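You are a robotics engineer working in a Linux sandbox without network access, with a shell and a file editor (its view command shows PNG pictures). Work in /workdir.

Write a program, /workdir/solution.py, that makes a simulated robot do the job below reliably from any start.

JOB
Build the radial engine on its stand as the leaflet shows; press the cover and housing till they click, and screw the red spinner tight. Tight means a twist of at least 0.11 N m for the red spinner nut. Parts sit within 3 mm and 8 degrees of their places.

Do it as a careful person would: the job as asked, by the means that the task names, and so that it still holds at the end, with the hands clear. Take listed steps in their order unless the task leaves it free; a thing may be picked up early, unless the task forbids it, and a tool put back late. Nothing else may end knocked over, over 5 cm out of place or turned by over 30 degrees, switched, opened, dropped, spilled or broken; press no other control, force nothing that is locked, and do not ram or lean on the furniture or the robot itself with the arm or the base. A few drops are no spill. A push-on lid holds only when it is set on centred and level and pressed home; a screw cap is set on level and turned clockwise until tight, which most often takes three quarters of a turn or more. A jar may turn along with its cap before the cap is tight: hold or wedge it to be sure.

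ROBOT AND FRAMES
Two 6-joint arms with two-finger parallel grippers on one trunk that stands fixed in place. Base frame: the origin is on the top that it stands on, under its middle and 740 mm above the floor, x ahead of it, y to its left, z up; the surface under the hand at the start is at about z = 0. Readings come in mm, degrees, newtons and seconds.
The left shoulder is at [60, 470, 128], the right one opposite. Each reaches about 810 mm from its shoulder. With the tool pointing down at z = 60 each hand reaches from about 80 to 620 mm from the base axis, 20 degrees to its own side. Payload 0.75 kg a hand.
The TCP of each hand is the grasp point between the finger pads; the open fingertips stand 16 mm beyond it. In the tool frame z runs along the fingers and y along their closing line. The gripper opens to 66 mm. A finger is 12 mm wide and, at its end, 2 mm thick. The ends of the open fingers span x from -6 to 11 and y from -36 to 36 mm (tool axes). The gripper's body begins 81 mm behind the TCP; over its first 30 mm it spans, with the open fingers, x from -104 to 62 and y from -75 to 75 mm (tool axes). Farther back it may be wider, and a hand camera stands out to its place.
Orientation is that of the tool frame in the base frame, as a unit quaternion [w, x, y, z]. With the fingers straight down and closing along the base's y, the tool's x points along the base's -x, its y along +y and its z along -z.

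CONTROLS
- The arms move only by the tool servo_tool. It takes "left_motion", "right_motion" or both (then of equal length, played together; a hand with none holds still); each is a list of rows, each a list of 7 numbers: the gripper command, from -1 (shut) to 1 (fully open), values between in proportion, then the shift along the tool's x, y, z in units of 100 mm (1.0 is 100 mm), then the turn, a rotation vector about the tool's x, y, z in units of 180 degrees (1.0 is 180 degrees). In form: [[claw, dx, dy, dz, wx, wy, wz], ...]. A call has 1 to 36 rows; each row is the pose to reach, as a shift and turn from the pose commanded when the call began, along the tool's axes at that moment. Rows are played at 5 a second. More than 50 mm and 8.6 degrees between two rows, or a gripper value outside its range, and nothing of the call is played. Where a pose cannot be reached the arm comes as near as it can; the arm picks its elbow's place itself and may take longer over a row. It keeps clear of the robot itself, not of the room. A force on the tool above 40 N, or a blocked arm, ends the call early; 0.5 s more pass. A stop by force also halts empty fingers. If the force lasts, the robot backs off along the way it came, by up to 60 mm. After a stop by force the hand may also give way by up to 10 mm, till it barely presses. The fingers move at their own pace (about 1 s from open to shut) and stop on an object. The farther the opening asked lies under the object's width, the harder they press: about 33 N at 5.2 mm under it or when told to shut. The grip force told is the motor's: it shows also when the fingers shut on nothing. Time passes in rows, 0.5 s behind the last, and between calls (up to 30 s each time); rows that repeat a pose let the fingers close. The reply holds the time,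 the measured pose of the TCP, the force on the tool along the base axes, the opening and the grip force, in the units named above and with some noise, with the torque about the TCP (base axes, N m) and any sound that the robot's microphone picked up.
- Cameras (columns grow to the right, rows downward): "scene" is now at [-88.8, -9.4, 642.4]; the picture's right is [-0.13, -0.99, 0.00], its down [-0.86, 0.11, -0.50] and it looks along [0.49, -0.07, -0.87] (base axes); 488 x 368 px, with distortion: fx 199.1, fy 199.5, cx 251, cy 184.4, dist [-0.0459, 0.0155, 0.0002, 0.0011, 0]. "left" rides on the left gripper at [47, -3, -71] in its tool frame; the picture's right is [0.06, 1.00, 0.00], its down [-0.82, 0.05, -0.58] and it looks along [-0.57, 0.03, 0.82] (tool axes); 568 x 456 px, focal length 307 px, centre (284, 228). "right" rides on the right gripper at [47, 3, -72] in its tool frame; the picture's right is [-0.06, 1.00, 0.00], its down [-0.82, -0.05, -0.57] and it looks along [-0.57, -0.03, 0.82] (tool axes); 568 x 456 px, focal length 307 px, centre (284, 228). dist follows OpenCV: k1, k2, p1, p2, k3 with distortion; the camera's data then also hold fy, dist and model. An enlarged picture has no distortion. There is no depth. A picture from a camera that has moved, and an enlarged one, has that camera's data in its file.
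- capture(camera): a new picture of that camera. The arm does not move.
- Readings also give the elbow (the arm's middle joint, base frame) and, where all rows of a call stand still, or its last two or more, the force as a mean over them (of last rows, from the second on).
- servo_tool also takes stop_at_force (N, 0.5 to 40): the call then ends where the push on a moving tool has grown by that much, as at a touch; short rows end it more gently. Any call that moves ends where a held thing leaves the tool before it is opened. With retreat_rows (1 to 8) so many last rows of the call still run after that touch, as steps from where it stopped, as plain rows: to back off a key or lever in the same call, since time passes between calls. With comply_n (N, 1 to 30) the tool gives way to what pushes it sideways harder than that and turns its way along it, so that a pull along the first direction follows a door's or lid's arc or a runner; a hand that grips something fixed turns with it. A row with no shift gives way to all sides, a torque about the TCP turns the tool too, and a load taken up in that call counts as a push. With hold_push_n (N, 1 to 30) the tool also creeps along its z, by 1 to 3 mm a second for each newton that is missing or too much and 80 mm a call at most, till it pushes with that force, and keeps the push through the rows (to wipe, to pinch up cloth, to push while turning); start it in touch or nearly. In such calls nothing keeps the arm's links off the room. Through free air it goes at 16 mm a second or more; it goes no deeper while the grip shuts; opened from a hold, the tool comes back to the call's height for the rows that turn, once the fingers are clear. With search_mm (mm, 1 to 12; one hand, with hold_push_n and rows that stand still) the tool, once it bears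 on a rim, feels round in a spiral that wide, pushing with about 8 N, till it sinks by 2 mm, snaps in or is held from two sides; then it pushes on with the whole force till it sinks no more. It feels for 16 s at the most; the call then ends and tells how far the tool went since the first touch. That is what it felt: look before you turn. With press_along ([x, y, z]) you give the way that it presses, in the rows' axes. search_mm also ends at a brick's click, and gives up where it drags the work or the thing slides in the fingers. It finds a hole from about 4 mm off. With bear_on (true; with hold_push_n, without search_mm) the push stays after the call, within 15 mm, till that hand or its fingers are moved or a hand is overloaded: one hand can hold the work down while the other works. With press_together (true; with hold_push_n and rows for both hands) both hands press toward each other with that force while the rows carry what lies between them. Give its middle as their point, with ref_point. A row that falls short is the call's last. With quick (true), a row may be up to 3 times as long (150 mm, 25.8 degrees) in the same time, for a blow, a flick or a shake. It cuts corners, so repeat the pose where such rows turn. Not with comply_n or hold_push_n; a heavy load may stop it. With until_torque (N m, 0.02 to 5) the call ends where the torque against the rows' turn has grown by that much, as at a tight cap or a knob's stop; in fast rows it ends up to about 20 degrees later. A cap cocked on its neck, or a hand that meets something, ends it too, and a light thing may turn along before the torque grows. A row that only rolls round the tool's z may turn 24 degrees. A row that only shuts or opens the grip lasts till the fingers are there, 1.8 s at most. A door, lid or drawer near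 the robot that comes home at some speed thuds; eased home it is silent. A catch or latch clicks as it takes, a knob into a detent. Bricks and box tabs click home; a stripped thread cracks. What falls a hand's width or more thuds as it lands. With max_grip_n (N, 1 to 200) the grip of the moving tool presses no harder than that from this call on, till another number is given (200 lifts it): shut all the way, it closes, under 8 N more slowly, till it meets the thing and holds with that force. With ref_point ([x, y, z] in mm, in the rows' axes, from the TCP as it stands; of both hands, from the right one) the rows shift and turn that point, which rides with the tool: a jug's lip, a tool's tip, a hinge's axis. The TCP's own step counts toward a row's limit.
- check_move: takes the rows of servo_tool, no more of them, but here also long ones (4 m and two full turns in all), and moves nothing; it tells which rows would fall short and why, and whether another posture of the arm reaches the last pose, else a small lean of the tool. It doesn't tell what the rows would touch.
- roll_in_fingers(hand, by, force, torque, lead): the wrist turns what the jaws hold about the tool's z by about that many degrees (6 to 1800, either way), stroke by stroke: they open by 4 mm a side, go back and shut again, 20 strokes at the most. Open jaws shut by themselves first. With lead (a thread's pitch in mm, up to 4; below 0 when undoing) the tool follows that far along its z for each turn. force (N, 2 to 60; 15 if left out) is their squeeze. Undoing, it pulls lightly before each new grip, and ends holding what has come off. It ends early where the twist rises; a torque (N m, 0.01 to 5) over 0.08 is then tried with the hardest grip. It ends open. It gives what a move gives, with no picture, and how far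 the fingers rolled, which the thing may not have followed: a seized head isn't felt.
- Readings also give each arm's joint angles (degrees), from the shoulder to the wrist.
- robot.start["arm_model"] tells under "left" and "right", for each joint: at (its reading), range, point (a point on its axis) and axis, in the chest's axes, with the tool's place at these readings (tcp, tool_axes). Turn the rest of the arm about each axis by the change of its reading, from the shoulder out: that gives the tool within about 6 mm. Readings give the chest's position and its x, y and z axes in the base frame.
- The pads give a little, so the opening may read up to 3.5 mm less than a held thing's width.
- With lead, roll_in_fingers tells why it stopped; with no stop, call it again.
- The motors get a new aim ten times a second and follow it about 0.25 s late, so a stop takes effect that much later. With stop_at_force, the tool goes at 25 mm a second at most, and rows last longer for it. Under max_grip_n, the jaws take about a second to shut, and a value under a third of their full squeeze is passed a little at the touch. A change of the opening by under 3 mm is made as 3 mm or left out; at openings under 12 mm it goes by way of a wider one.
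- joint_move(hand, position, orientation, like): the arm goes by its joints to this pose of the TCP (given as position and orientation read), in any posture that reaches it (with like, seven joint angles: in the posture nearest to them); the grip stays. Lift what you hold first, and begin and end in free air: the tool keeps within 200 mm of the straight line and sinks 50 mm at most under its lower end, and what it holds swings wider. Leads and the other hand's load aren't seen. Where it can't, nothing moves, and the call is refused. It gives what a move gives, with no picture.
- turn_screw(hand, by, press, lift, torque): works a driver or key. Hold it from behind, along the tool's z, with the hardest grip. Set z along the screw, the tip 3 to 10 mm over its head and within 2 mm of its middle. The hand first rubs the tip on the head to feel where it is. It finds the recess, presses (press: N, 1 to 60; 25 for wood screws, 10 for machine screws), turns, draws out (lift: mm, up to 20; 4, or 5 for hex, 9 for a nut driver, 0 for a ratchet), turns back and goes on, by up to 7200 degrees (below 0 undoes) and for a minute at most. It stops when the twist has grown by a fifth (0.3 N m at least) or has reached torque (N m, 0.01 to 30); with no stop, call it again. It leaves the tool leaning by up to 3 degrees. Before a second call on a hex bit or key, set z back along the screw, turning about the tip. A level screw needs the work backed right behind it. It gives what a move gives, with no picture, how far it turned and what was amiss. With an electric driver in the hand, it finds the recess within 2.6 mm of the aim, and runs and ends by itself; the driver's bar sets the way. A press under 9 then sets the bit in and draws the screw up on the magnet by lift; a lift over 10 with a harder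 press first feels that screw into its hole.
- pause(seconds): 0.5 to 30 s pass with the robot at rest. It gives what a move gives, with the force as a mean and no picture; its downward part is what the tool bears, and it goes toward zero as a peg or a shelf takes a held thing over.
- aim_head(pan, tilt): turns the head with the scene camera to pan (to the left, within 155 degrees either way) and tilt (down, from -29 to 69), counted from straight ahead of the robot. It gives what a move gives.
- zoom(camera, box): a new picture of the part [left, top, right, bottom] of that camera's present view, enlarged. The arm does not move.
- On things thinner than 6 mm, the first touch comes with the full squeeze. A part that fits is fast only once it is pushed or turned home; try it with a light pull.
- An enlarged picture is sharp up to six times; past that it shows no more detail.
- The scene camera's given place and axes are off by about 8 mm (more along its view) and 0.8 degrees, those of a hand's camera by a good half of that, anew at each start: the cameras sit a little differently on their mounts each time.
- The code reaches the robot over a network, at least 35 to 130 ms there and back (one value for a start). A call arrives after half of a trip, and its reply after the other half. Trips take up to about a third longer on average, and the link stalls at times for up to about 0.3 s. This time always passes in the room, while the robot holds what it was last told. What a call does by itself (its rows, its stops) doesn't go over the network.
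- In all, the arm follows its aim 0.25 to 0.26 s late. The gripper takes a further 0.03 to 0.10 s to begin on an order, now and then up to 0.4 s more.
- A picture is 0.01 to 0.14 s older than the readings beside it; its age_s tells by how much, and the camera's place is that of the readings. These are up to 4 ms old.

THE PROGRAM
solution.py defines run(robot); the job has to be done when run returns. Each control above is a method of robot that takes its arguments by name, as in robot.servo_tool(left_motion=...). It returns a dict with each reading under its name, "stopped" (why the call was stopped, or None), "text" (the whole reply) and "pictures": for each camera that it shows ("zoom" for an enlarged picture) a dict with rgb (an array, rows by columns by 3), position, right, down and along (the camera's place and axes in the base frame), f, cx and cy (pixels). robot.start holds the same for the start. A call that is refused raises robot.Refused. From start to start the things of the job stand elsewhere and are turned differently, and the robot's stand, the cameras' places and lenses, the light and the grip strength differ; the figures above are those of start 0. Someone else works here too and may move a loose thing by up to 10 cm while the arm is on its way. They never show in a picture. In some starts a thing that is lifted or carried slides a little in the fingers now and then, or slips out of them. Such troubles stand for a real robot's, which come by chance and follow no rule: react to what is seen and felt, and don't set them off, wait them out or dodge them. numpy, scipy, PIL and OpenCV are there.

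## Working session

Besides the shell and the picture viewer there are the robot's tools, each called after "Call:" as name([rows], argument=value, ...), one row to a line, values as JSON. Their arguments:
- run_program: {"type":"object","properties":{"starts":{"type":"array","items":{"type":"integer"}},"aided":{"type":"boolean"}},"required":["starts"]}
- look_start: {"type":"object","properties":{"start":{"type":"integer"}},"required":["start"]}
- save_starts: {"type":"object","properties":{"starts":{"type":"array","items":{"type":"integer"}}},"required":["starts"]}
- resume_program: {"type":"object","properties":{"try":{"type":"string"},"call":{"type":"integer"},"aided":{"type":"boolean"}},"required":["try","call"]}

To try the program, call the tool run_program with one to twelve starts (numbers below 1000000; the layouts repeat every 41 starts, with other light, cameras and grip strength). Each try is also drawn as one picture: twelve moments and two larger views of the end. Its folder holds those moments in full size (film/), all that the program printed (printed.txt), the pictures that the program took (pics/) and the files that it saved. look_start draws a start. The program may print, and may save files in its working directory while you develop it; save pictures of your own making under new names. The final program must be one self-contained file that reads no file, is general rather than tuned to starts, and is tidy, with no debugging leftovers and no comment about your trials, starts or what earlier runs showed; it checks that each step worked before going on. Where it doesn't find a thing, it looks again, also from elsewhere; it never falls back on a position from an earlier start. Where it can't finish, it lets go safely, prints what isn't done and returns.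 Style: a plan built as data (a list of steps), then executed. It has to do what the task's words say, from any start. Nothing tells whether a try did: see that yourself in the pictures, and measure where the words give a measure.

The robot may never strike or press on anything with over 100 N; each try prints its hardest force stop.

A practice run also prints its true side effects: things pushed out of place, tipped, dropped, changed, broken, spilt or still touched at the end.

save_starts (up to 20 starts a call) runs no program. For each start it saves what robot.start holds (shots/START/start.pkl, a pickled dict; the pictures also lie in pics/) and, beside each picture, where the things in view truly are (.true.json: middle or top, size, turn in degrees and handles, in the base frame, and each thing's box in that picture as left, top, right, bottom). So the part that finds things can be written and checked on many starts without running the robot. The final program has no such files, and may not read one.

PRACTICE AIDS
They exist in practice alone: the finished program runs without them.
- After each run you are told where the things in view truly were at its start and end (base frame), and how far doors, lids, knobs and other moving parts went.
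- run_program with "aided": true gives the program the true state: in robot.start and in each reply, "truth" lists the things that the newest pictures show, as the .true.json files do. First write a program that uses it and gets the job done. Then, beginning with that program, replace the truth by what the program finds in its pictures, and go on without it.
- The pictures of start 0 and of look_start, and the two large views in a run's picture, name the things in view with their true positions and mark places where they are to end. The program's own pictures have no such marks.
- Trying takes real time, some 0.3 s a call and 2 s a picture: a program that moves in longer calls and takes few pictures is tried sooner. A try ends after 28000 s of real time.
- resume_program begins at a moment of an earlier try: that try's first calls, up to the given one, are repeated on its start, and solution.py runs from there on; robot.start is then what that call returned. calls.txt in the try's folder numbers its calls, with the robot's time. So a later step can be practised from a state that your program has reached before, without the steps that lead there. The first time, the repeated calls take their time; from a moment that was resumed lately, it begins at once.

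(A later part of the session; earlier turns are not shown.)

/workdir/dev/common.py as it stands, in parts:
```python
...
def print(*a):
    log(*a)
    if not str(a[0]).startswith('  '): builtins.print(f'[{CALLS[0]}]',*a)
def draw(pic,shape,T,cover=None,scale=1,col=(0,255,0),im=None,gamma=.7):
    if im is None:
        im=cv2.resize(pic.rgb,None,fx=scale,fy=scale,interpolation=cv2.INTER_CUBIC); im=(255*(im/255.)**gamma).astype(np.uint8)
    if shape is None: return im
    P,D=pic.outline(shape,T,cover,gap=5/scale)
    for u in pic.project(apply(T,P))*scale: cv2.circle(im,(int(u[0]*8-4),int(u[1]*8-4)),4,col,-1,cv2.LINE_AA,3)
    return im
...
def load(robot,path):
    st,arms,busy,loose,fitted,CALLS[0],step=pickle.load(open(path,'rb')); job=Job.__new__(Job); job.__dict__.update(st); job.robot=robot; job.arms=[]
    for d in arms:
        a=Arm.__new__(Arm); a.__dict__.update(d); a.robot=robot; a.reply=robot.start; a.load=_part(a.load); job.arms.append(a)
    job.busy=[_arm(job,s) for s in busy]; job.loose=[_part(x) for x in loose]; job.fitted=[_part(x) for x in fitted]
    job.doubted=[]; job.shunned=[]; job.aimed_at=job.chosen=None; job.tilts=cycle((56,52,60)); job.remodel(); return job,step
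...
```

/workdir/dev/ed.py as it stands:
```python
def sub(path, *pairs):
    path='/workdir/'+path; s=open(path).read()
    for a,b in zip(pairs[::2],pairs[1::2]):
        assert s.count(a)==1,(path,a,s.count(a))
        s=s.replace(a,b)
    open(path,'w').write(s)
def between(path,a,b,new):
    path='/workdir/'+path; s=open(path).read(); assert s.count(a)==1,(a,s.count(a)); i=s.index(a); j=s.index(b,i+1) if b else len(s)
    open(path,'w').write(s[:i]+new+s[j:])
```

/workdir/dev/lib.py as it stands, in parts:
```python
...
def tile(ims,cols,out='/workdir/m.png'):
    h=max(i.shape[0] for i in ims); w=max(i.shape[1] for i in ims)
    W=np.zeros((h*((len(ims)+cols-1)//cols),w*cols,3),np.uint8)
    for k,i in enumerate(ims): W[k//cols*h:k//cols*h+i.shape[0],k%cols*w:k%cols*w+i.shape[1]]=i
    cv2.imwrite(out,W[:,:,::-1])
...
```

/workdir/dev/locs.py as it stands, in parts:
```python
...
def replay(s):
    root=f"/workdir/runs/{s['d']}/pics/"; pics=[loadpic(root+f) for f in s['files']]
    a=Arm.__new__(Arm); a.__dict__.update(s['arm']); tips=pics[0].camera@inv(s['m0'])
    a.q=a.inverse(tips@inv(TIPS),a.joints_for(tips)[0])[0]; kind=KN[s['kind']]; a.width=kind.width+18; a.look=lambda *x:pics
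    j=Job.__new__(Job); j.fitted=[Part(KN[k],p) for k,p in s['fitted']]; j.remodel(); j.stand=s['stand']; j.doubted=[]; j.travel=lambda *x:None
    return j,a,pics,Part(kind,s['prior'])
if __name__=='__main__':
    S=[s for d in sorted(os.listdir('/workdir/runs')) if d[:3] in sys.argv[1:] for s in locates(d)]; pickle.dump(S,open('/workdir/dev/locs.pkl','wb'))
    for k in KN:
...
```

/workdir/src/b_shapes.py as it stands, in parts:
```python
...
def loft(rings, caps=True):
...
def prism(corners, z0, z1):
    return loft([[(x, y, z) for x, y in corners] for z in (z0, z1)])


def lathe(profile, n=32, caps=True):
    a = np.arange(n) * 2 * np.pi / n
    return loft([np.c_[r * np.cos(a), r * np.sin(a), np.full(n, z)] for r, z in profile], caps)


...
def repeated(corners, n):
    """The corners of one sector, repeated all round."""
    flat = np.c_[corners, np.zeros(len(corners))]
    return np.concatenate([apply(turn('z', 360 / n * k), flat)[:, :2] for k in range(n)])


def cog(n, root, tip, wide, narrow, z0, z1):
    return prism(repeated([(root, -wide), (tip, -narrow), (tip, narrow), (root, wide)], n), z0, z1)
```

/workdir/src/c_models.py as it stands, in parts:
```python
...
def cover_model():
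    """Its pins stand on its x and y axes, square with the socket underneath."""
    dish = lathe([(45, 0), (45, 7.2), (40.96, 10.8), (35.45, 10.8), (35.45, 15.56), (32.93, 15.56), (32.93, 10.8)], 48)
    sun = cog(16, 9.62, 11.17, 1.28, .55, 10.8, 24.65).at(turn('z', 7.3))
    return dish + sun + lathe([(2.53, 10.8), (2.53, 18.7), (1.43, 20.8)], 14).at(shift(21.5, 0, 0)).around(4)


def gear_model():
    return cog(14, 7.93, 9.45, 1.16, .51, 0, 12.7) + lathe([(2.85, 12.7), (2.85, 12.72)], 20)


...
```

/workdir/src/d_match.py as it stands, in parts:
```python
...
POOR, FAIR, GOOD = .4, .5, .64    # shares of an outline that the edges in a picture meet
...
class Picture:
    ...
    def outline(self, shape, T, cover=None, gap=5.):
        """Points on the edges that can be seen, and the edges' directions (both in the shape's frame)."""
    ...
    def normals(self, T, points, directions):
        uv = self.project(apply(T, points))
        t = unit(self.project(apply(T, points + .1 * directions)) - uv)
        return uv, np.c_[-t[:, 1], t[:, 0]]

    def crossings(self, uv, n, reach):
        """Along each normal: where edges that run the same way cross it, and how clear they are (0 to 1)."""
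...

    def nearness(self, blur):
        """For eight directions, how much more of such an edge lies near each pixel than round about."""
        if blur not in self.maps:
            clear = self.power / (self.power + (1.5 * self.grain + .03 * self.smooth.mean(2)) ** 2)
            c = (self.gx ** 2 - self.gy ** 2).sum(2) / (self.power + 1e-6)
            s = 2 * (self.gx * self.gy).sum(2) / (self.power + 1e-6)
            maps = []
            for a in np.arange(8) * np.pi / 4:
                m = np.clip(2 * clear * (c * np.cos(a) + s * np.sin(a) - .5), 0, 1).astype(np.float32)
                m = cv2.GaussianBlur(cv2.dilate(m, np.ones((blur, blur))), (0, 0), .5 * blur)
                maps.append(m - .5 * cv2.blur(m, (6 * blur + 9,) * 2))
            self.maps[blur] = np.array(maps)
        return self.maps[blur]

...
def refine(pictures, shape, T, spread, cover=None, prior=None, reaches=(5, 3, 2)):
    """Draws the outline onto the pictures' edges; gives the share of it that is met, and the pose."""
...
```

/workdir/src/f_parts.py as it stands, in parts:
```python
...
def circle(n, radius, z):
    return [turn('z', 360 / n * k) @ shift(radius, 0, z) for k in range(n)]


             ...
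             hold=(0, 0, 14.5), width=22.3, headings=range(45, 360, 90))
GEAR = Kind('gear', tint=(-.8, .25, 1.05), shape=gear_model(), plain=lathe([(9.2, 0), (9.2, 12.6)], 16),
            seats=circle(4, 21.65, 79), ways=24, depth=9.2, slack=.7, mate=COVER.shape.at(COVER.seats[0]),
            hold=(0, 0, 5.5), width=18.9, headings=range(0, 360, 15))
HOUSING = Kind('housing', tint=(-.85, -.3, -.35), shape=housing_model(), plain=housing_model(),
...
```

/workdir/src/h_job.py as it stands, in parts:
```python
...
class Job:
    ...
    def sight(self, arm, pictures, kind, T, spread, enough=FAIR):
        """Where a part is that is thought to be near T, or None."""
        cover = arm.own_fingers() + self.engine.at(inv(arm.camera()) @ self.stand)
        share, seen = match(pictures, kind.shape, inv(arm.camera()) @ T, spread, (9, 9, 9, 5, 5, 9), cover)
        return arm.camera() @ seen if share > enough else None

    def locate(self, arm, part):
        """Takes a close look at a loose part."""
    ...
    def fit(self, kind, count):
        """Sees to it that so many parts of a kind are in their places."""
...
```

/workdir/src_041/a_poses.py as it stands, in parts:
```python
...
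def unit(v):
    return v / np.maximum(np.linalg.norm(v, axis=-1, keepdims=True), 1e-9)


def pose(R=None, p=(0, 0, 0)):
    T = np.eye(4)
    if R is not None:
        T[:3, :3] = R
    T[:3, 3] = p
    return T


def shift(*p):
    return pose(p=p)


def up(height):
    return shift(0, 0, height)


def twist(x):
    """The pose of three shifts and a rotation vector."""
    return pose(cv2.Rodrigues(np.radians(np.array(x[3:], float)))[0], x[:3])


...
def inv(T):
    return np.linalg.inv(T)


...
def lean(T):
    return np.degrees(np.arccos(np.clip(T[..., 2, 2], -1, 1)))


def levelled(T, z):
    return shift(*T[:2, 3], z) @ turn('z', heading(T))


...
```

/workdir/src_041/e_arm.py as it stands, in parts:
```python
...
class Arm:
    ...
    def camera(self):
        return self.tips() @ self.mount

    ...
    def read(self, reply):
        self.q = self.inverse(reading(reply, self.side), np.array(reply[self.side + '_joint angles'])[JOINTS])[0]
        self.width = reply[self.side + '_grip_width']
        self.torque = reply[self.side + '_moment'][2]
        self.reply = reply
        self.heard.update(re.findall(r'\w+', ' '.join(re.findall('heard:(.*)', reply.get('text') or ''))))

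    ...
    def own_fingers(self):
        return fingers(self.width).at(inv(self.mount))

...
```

```bash
cd /workdir && cat > /tmp/e.py <<'EOF'
exec(open('/workdir/dev/ed.py').read())
sub('src/b_shapes.py', '''def cog(n, root, tip, wide, narrow, z0, z1):
    return prism(repeated([(root, -wide), (tip, -narrow), (tip, narrow), (root, wide)], n), z0, z1)
''', '''def teeth(n, root, tip, wide, narrow):
    return repeated([(root, -wide), (tip, -narrow), (tip, narrow), (root, wide)], n)
''')
sub('src/c_models.py', "cog(16, 9.62, 11.17, 1.28, .55, 10.8, 24.65)", "prism(teeth(16, 9.63, 11.18, 1.3, .52), 10.8, 24.65)",
"    return cog(14, 7.93, 9.45, 1.16, .51, 0, 12.7) + lathe([(2.85, 12.7), (2.85, 12.72)], 20)\n",
"""    rim = teeth(14, 8.08, 9.63, 1.18, .52)
    bore = 2.9 * unit(rim)
    rings = (bore, 6), (bore, 0), (rim, 0), (rim, 12.95), (bore, 12.95), (bore, 6)
    return loft([[(x, y, z) for x, y in corners] for corners, z in rings], caps=False)
""")
sub('src/f_parts.py', "seats=circle(4, 21.65, 79), ways=24, depth=9.2", "seats=circle(4, 21.5, 78.2), ways=24, depth=9.9", "lathe([(9.2, 0), (9.2, 12.6)], 16)", "lathe([(9.3, 0), (9.3, 12.9)], 16)", "width=18.9", "width=19")
EOF
python3 /tmp/e.py; cat > dev/locs2.py <<'EOF'
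exec(open('/workdir/dev/locs.py').read().split("if __name__=='__main__':\n    S=[s for d in sorted(os.listdir('/workdir/runs')) if d[:3] in sys")[0])
S=pickle.load(open('/workdir/dev/locs.pkl','rb')); part=int(sys.argv[1]); G=[s for s in S if s['kind']=='gear']
G=[s for i,s in enumerate(G) if abs(lean(s['got'])-s['true']['tilt'])>4 or s['true']['tilt'] or i%6==0][part::2]; E=[]; ims=[]; t0=time.time()
if len(sys.argv)>2: exec(open(sys.argv[2]).read())
shares=[]; _m=match
def match(*a,**k):
    r=_m(*a,**k); shares.append(r[0]); return r
for s in G:
    j,a,pics,p=replay(s); p.pose=levelled(s['got'],5)@shift(3,2,0)
    try: j.locate(a,p)
    except Trouble: pass
    e=abs(lean(p.pose)-s['true']['tilt']); E.append(e)
    if e>4:
        print(s['d'][-3:],s['n'],'was',int(lean(s['got'])),'now',int(lean(p.pose)),'true',s['true']['tilt'],round(shares[-1],2),'z',p.pose[2,3].round(1))
        ims.append(draw(pics[1],GEAR.shape,inv(a.camera())@p.pose,a.own_fingers())[100:356,156:412])
print(len(E),np.percentile(E,[50,75,90,100]),np.percentile(shares,[0,10,50]),time.time()-t0)
if ims: tile(ims,7,f'/workdir/m{part}.png')
EOF
export OMP_NUM_THREADS=1; rm -f m0.png m1.png; python3 dev/locs2.py 0 > /tmp/a.txt & python3 dev/locs2.py 1; wait; cat /tmp/a.txt; rm -f m.png; python3 dev/mont.py m.png 1 1 m0.png m1.png
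```

```text
123 463 was 6 now 8 true 0 0.89 z 3.2
126 424 was 23 now 24 true 0 0.63 z 3.1
131 505 was 5 now 5 true 0 0.89 z 0.9
132 399 was 0 now 9 true 0 0.86 z 4.7
137 442 was 6 now 6 true 0 0.89 z 2.6
139 467 was 18 now 9 true 0 0.83 z 3.2
142 425 was 0 now 8 true 0 0.94 z -1.8
139 484 was 20 now 11 true 0 0.85 z 3.9
170 491 was 1 now 9 true 0 0.83 z 3.4
170 526 was 27 now 18 true 0 0.88 z 3.2
176 457 was 4 now 5 true 0 0.81 z 4.5
182 354 was 10 now 10 true 0 0.85 z 3.4
182 424 was 5 now 7 true 0 0.88 z 4.5
182 459 was 22 now 20 true 0 0.86 z 5.5
174 514 was 4 now 6 true 0 0.76 z 0.0
205 515 was 5 now 6 true 0 0.91 z 4.8
206 499 was 0 now 7 true 0 0.89 z -4.5
211 394 was 27 now 8 true 28 0.56 z -0.5
212 384 was 10 now 9 true 0 0.84 z 3.9
212 432 was 11 now 11 true 0 0.82 z 3.7
212 498 was 4 now 7 true 0 0.86 z 4.9
216 415 was 5 now 7 true 0 0.9 z 4.2
221 451 was 15 now 15 true 21 0.88 z 4.5
223 575 was 1 now 0 true 22 0.95 z 0.9
38 [ 6.23  9.89 18.9  24.16] [0.56 0.68 0.83] 12.911967515945435
123 398 was 0 now 11 true 0 0.82 z 3.3
124 574 was 1 now 8 true 0 0.93 z -4.0
126 427 was 20 now 19 true 0 0.85 z 2.8
131 386 was 0 now 11 true 0 0.81 z 7.6
131 508 was 6 now 8 true 0 0.9 z 2.7
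132 472 was 4 now 8 true 0 0.88 z 4.4
139 464 was 17 now 6 true 0 0.75 z 1.9
140 853 was 4 now 10 true 0 0.82 z 2.4
139 481 was 20 now 20 true 0 0.65 z 4.9
140 393 was 0 now 10 true 0 0.77 z 2.7
167 354 was 5 now 8 true 0 0.83 z 5.7
167 423 was 24 now 18 true 24 0.88 z 2.0
170 522 was 27 now 28 true 0 0.77 z 4.9
174 637 was 7 now 5 true 0 0.75 z -0.8
175 372 was 0 now 8 true 0 0.9 z 2.8
176 391 was 20 now 12 true 21 0.67 z -2.0
176 508 was 7 now 7 true 0 0.85 z 3.5
182 357 was 17 now 20 true 0 0.93 z 5.2
182 456 was 22 now 4 true 0 0.54 z 2.4
205 400 was 0 now 11 true 0 0.82 z 4.6
206 455 was 5 now 5 true 0 0.9 z 2.8
211 398 was 28 now 15 true 28 0.79 z 2.9
211 439 was 31 now 24 true 33 0.92 z 4.0
212 426 was 9 now 9 true 0 0.85 z 3.7
214 476 was 4 now 4 true 0 0.92 z 3.2
219 500 was 4 now 4 true 0 0.9 z 3.2
221 447 was 16 now 13 true 21 0.86 z 4.7
221 493 was 0 now 4 true 0 0.93 z 5.1
223 462 was 2 now 3 true 21 0.67 z 0.3
223 545 was 5 now 3 true 22 0.62 z 0.6
38 [ 8.06 11.04 18.64 28.02] [0.54 0.67 0.82] 10.951885223388672
```

View /workdir/m.png

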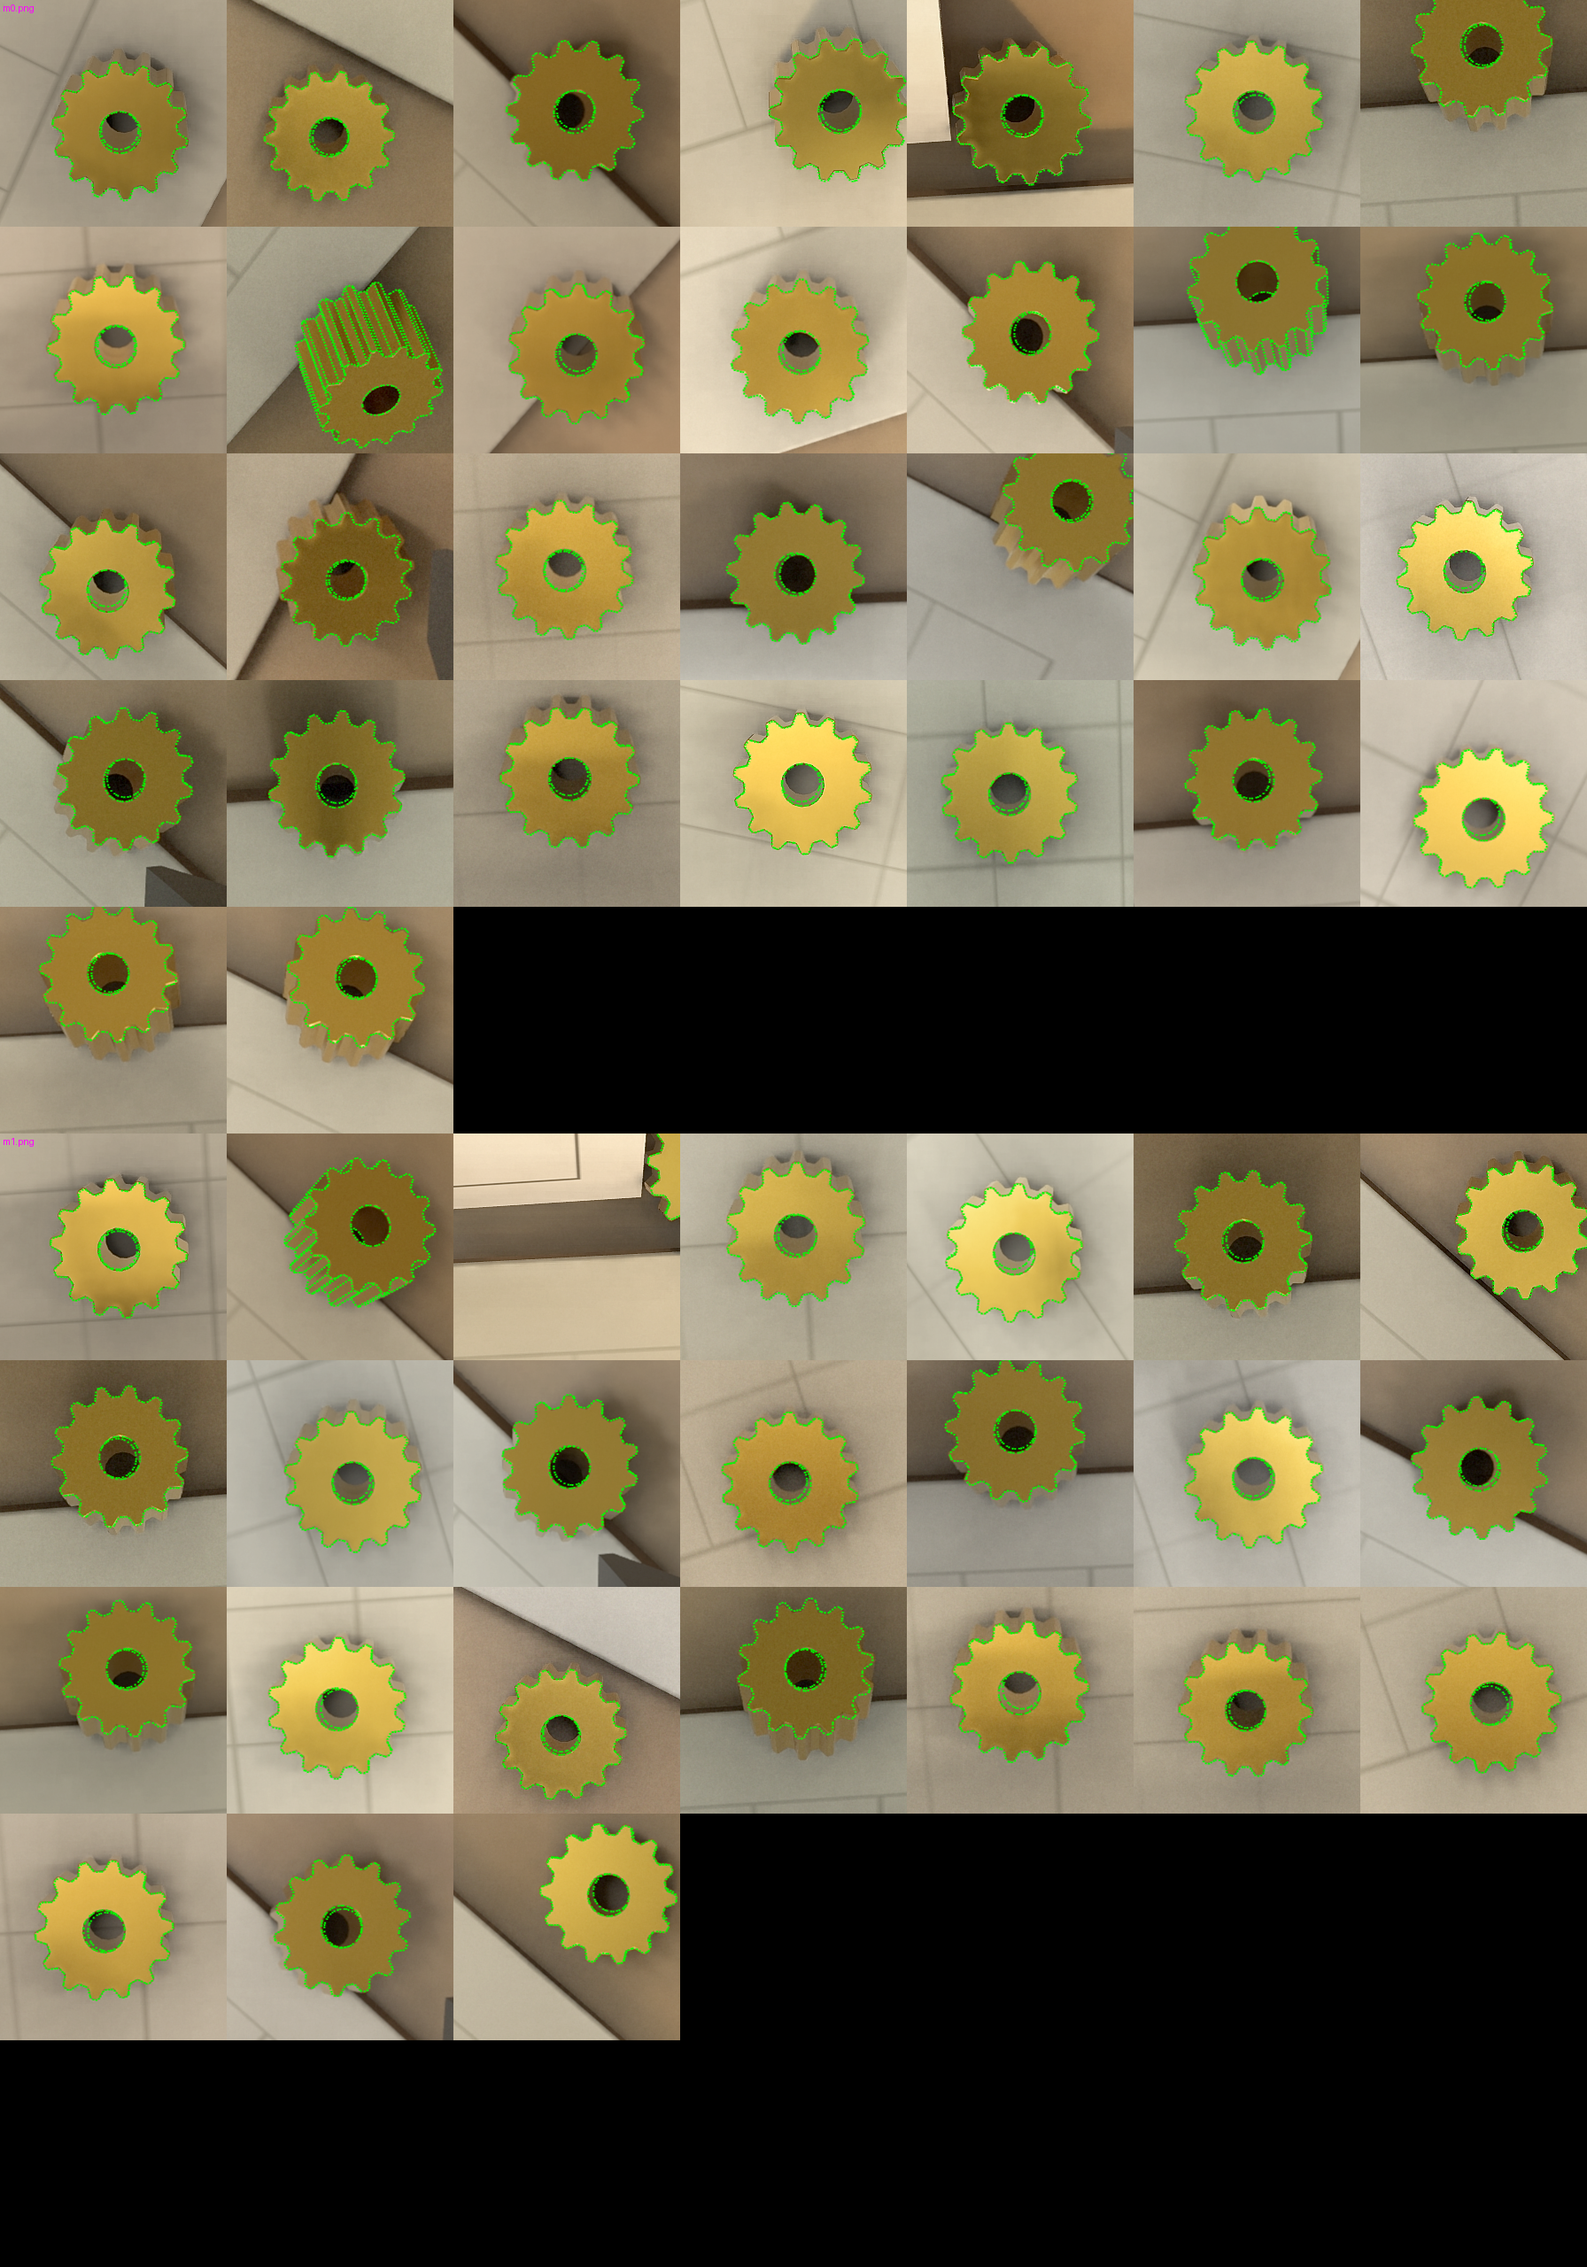

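```bash
cd /workdir && cat > dev/locs3.py <<'EOF'
exec(open('/workdir/dev/locs.py').read().split("if __name__=='__main__':\n    S=[s for d in sorted(os.listdir('/workdir/runs')) if d[:3] in sys")[0])
S=pickle.load(open('/workdir/dev/locs.pkl','rb')); G=[s for s in S if s['kind']=='gear']; ims=[]
def evidence(pic,shape,T,cover):
    P,D=pic.outline(shape,T,cover,3); uv,n=pic.normals(T,P,D); wh,cl=pic.crossings(uv,n,2)
    m=(cl*(np.abs(wh)<1.3)).max(1); cell=np.round(uv/3).astype(int); _,k,c=np.unique(cell[:,0]*1000+cell[:,1],return_inverse=True,return_counts=True)
    return m,1/c[k]
for s in G:
    if (s['d'][-3:],s['n']) not in [('123',398),('126',424),('170',491),('223',545),('212',498),('182',456)]: continue
    j,a,pics,p=replay(s); cover=a.own_fingers(); T=refine(pics,GEAR.shape,inv(a.camera())@s['got'],(9,9,9,5,5,9),cover)[1]; top=up(12.95)
    A=np.arange(-30,31,3); E=np.zeros((3,len(A),len(A))); t0=time.time()
    for i,x in enumerate(A):
        for k,y in enumerate(A):
            m,w=evidence(pics[1],GEAR.shape,T@top@twist([0,0,0,x,y,0])@inv(top),cover); E[:,i,k]=m.mean(),(m-.3).sum(),((m-.3)*w).sum()
    print(s['d'],time.time()-t0)
    for e in E:
        i,k=np.unravel_index(e.argmax(),e.shape); B=T@top@twist([0,0,0,A[i],A[k],0])@inv(top); print('   ',lean(a.camera()@B).round(1),e.max().round(2))
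        im=draw(pics[1],GEAR.shape,B,cover)[100:356,156:412].copy(); g=cv2.applyColorMap(cv2.resize((255*(e-e.min())/np.ptp(e)).astype(np.uint8),(256,256),interpolation=0),cv2.COLORMAP_JET)[:,:,::-1]
        ims+= [im,g]
tile(ims,6)
EOF
rm -f m.png; OMP_NUM_THREADS=1 python3 dev/locs3.py
```

```text
040_start123 1.0256164073944092
    0.7 0.83
    0.7 264.72
    0.7 200.22
040_start126 1.0147264003753662
    24.2 0.69
    24.2 226.95
    24.2 186.67
041_start170 1.0139060020446777
    0.8 0.82
    0.8 252.04
    0.8 200.68
041_start182 1.065422534942627
    22.4 0.77
    22.4 267.15
    22.4 220.58
042_start212 0.9700720310211182
    7.1 0.88
    9.5 183.64
    7.1 148.24
042_start223 1.015768051147461
    3.6 0.54
    18.9 113.63
    18.9 88.57
```

View /workdir/m.png

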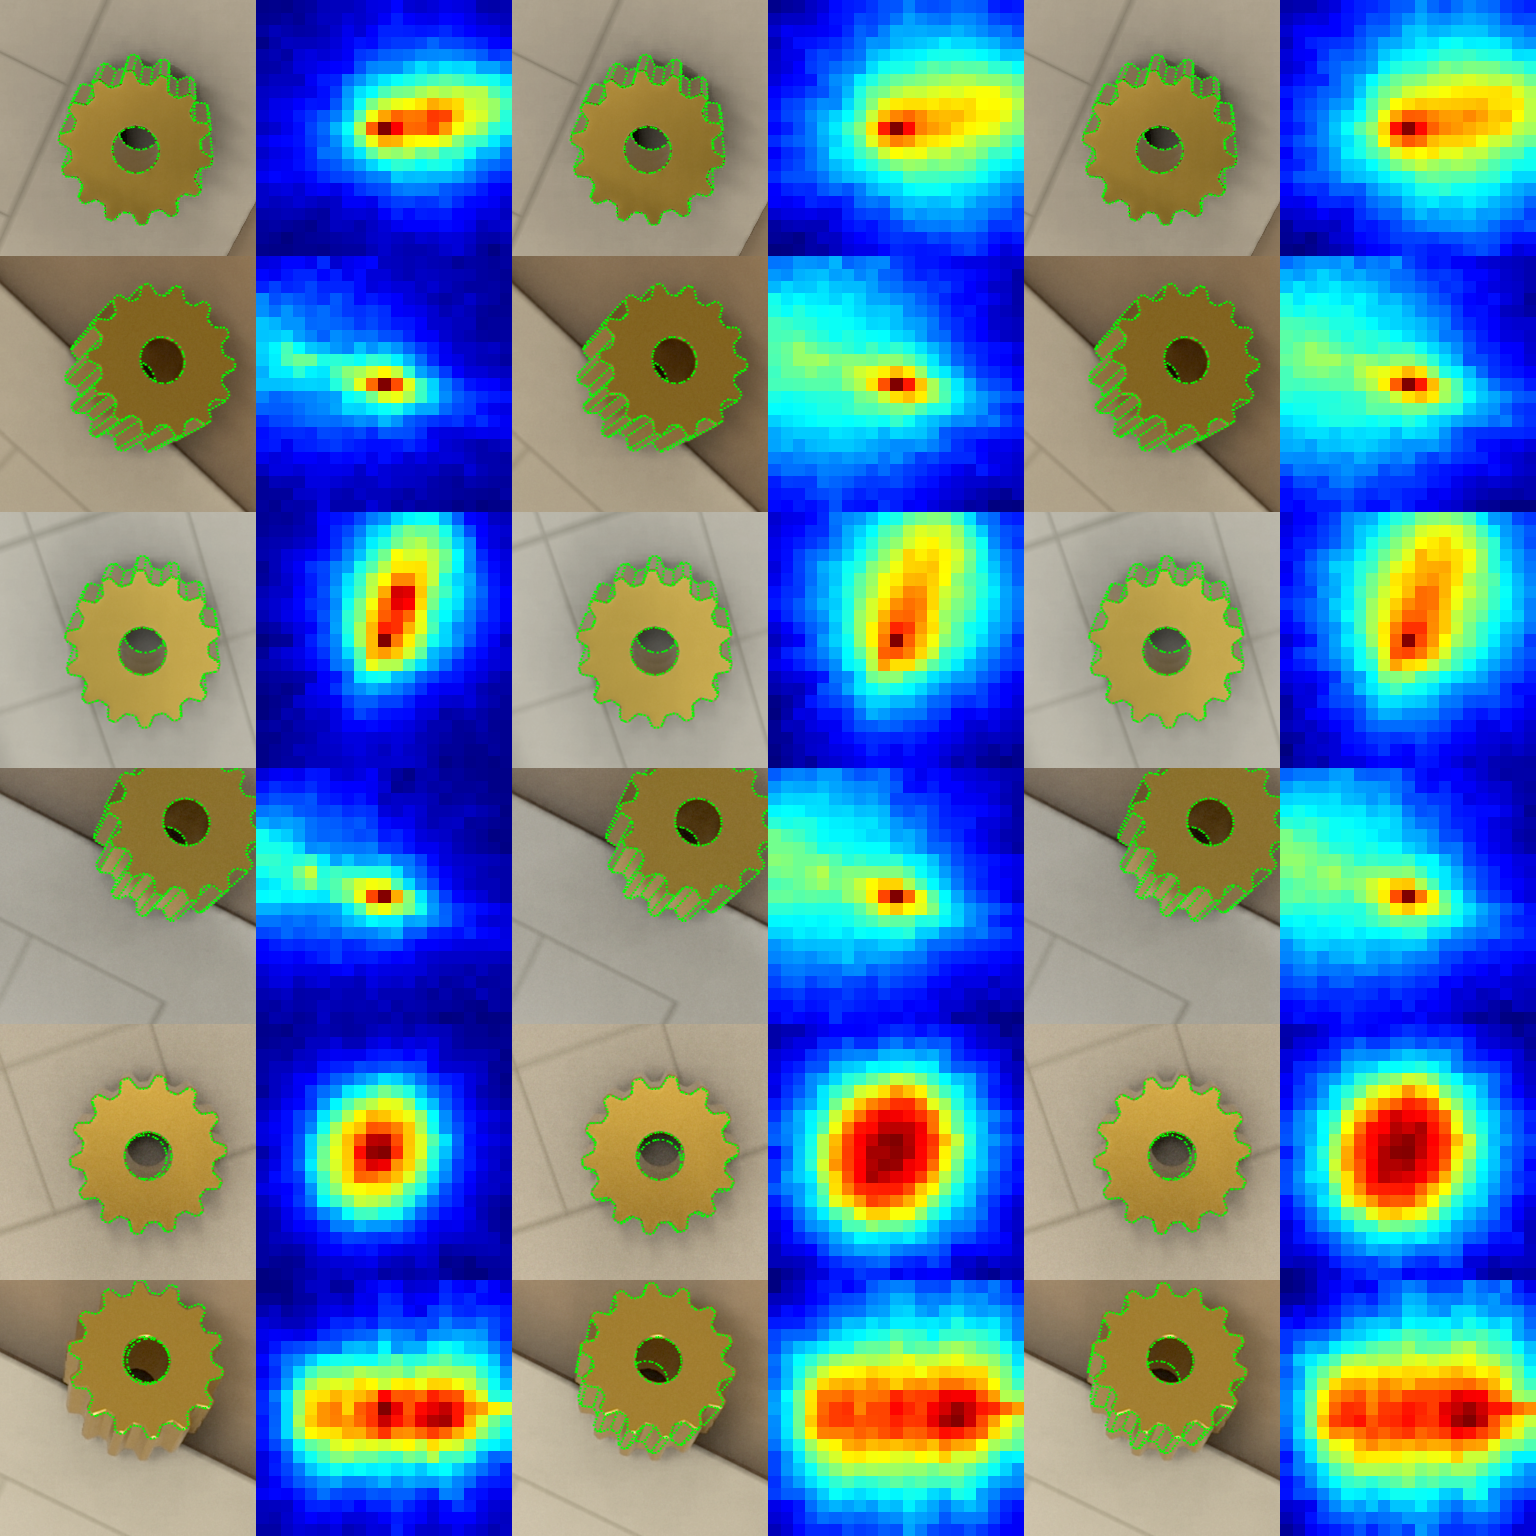

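```bash
cd /workdir && cat > /tmp/e.py <<'EOF'
exec(open('/workdir/dev/ed.py').read())
sub('src/d_match.py', '''    def nearness(self, blur):
''', '''    def evidence(self, shape, T, cover):
        """How much more of the outline is met by edges than chance would have it."""
        points, directions = self.outline(shape, T, cover, 3)
        if len(points) < 4:
            return 0
        where, clear = self.crossings(*self.normals(T, points, directions), 2)
        return ((clear * (np.abs(where) < 1.3)).max(1) - .3).sum()

    def nearness(self, blur):
''')
s=open('/workdir/src/d_match.py').read().rstrip('\n')+'''


def find_lean(pictures, shape, T, top, give, cover):
    """A flat top looks much the same however it leans: tries every lean about it, for what is seen of the sides."""
    def evidence(T):
        return sum(picture.evidence(shape, T, cover) for picture in pictures)
    for step in (4, 1.5):
        angles = np.arange(-7, 8) * step
        poses = sorted((T @ up(top) @ twist([0, 0, 0, x, y, 0]) @ up(-top) for x in angles for y in angles), key=evidence)
        fits = [refine(pictures, shape, T, give, cover, reaches=(2, 1, 1)) for T in poses[-5:]]
        share, T = max(fits, key=lambda fit: evidence(fit[1]))
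    return share, T


'''
open('/workdir/src/d_match.py','w').write(s)
sub('src/h_job.py', """        share, seen = match(pictures, kind.shape, inv(arm.camera()) @ T, spread, (9, 9, 9, 5, 5, 9), cover)
""", """        give = 9, 9, 9, 5, 5, 9
        share, seen = match(pictures, kind.shape, inv(arm.camera()) @ T, spread, give, cover)
        if kind is GEAR and share > POOR:
            share, seen = find_lean(pictures, kind.shape, seen, kind.height, give, cover)
""")
EOF
python3 /tmp/e.py; export OMP_NUM_THREADS=1; rm -f m0.png m1.png; python3 dev/locs2.py 0 > /tmp/a.txt & python3 dev/locs2.py 1; wait; cat /tmp/a.txt; rm -f m.png; python3 dev/mont.py m.png 1 1 m0.png m1.png
```

```text
126 424 was 23 now 24 true 0 0.63 z 3.1
139 467 was 18 now 20 true 0 0.83 z 4.6
139 484 was 20 now 20 true 0 0.85 z 5.3
170 526 was 27 now 28 true 0 0.88 z 4.7
182 354 was 10 now 20 true 0 0.85 z 4.8
182 459 was 22 now 22 true 0 0.86 z 5.6
174 514 was 4 now 20 true 0 0.76 z 3.0
212 432 was 11 now 12 true 0 0.82 z 3.7
223 575 was 1 now 1 true 22 0.95 z 0.8
38 [ 0.8   1.35 20.85 28.51] [0.56 0.68 0.83] 142.18562412261963
126 427 was 20 now 24 true 0 0.85 z 3.2
139 464 was 17 now 20 true 0 0.75 z 4.9
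139 481 was 20 now 20 true 0 0.65 z 4.8
170 522 was 27 now 28 true 0 0.77 z 4.9
174 637 was 7 now 20 true 0 0.75 z 2.8
176 391 was 20 now 14 true 21 0.67 z -2.7
182 357 was 17 now 20 true 0 0.93 z 5.2
182 456 was 22 now 22 true 0 0.54 z 5.5
212 426 was 9 now 11 true 0 0.85 z 3.7
38 [ 0.71  1.12 20.52 28.01] [0.54 0.67 0.82] 136.54296398162842
```

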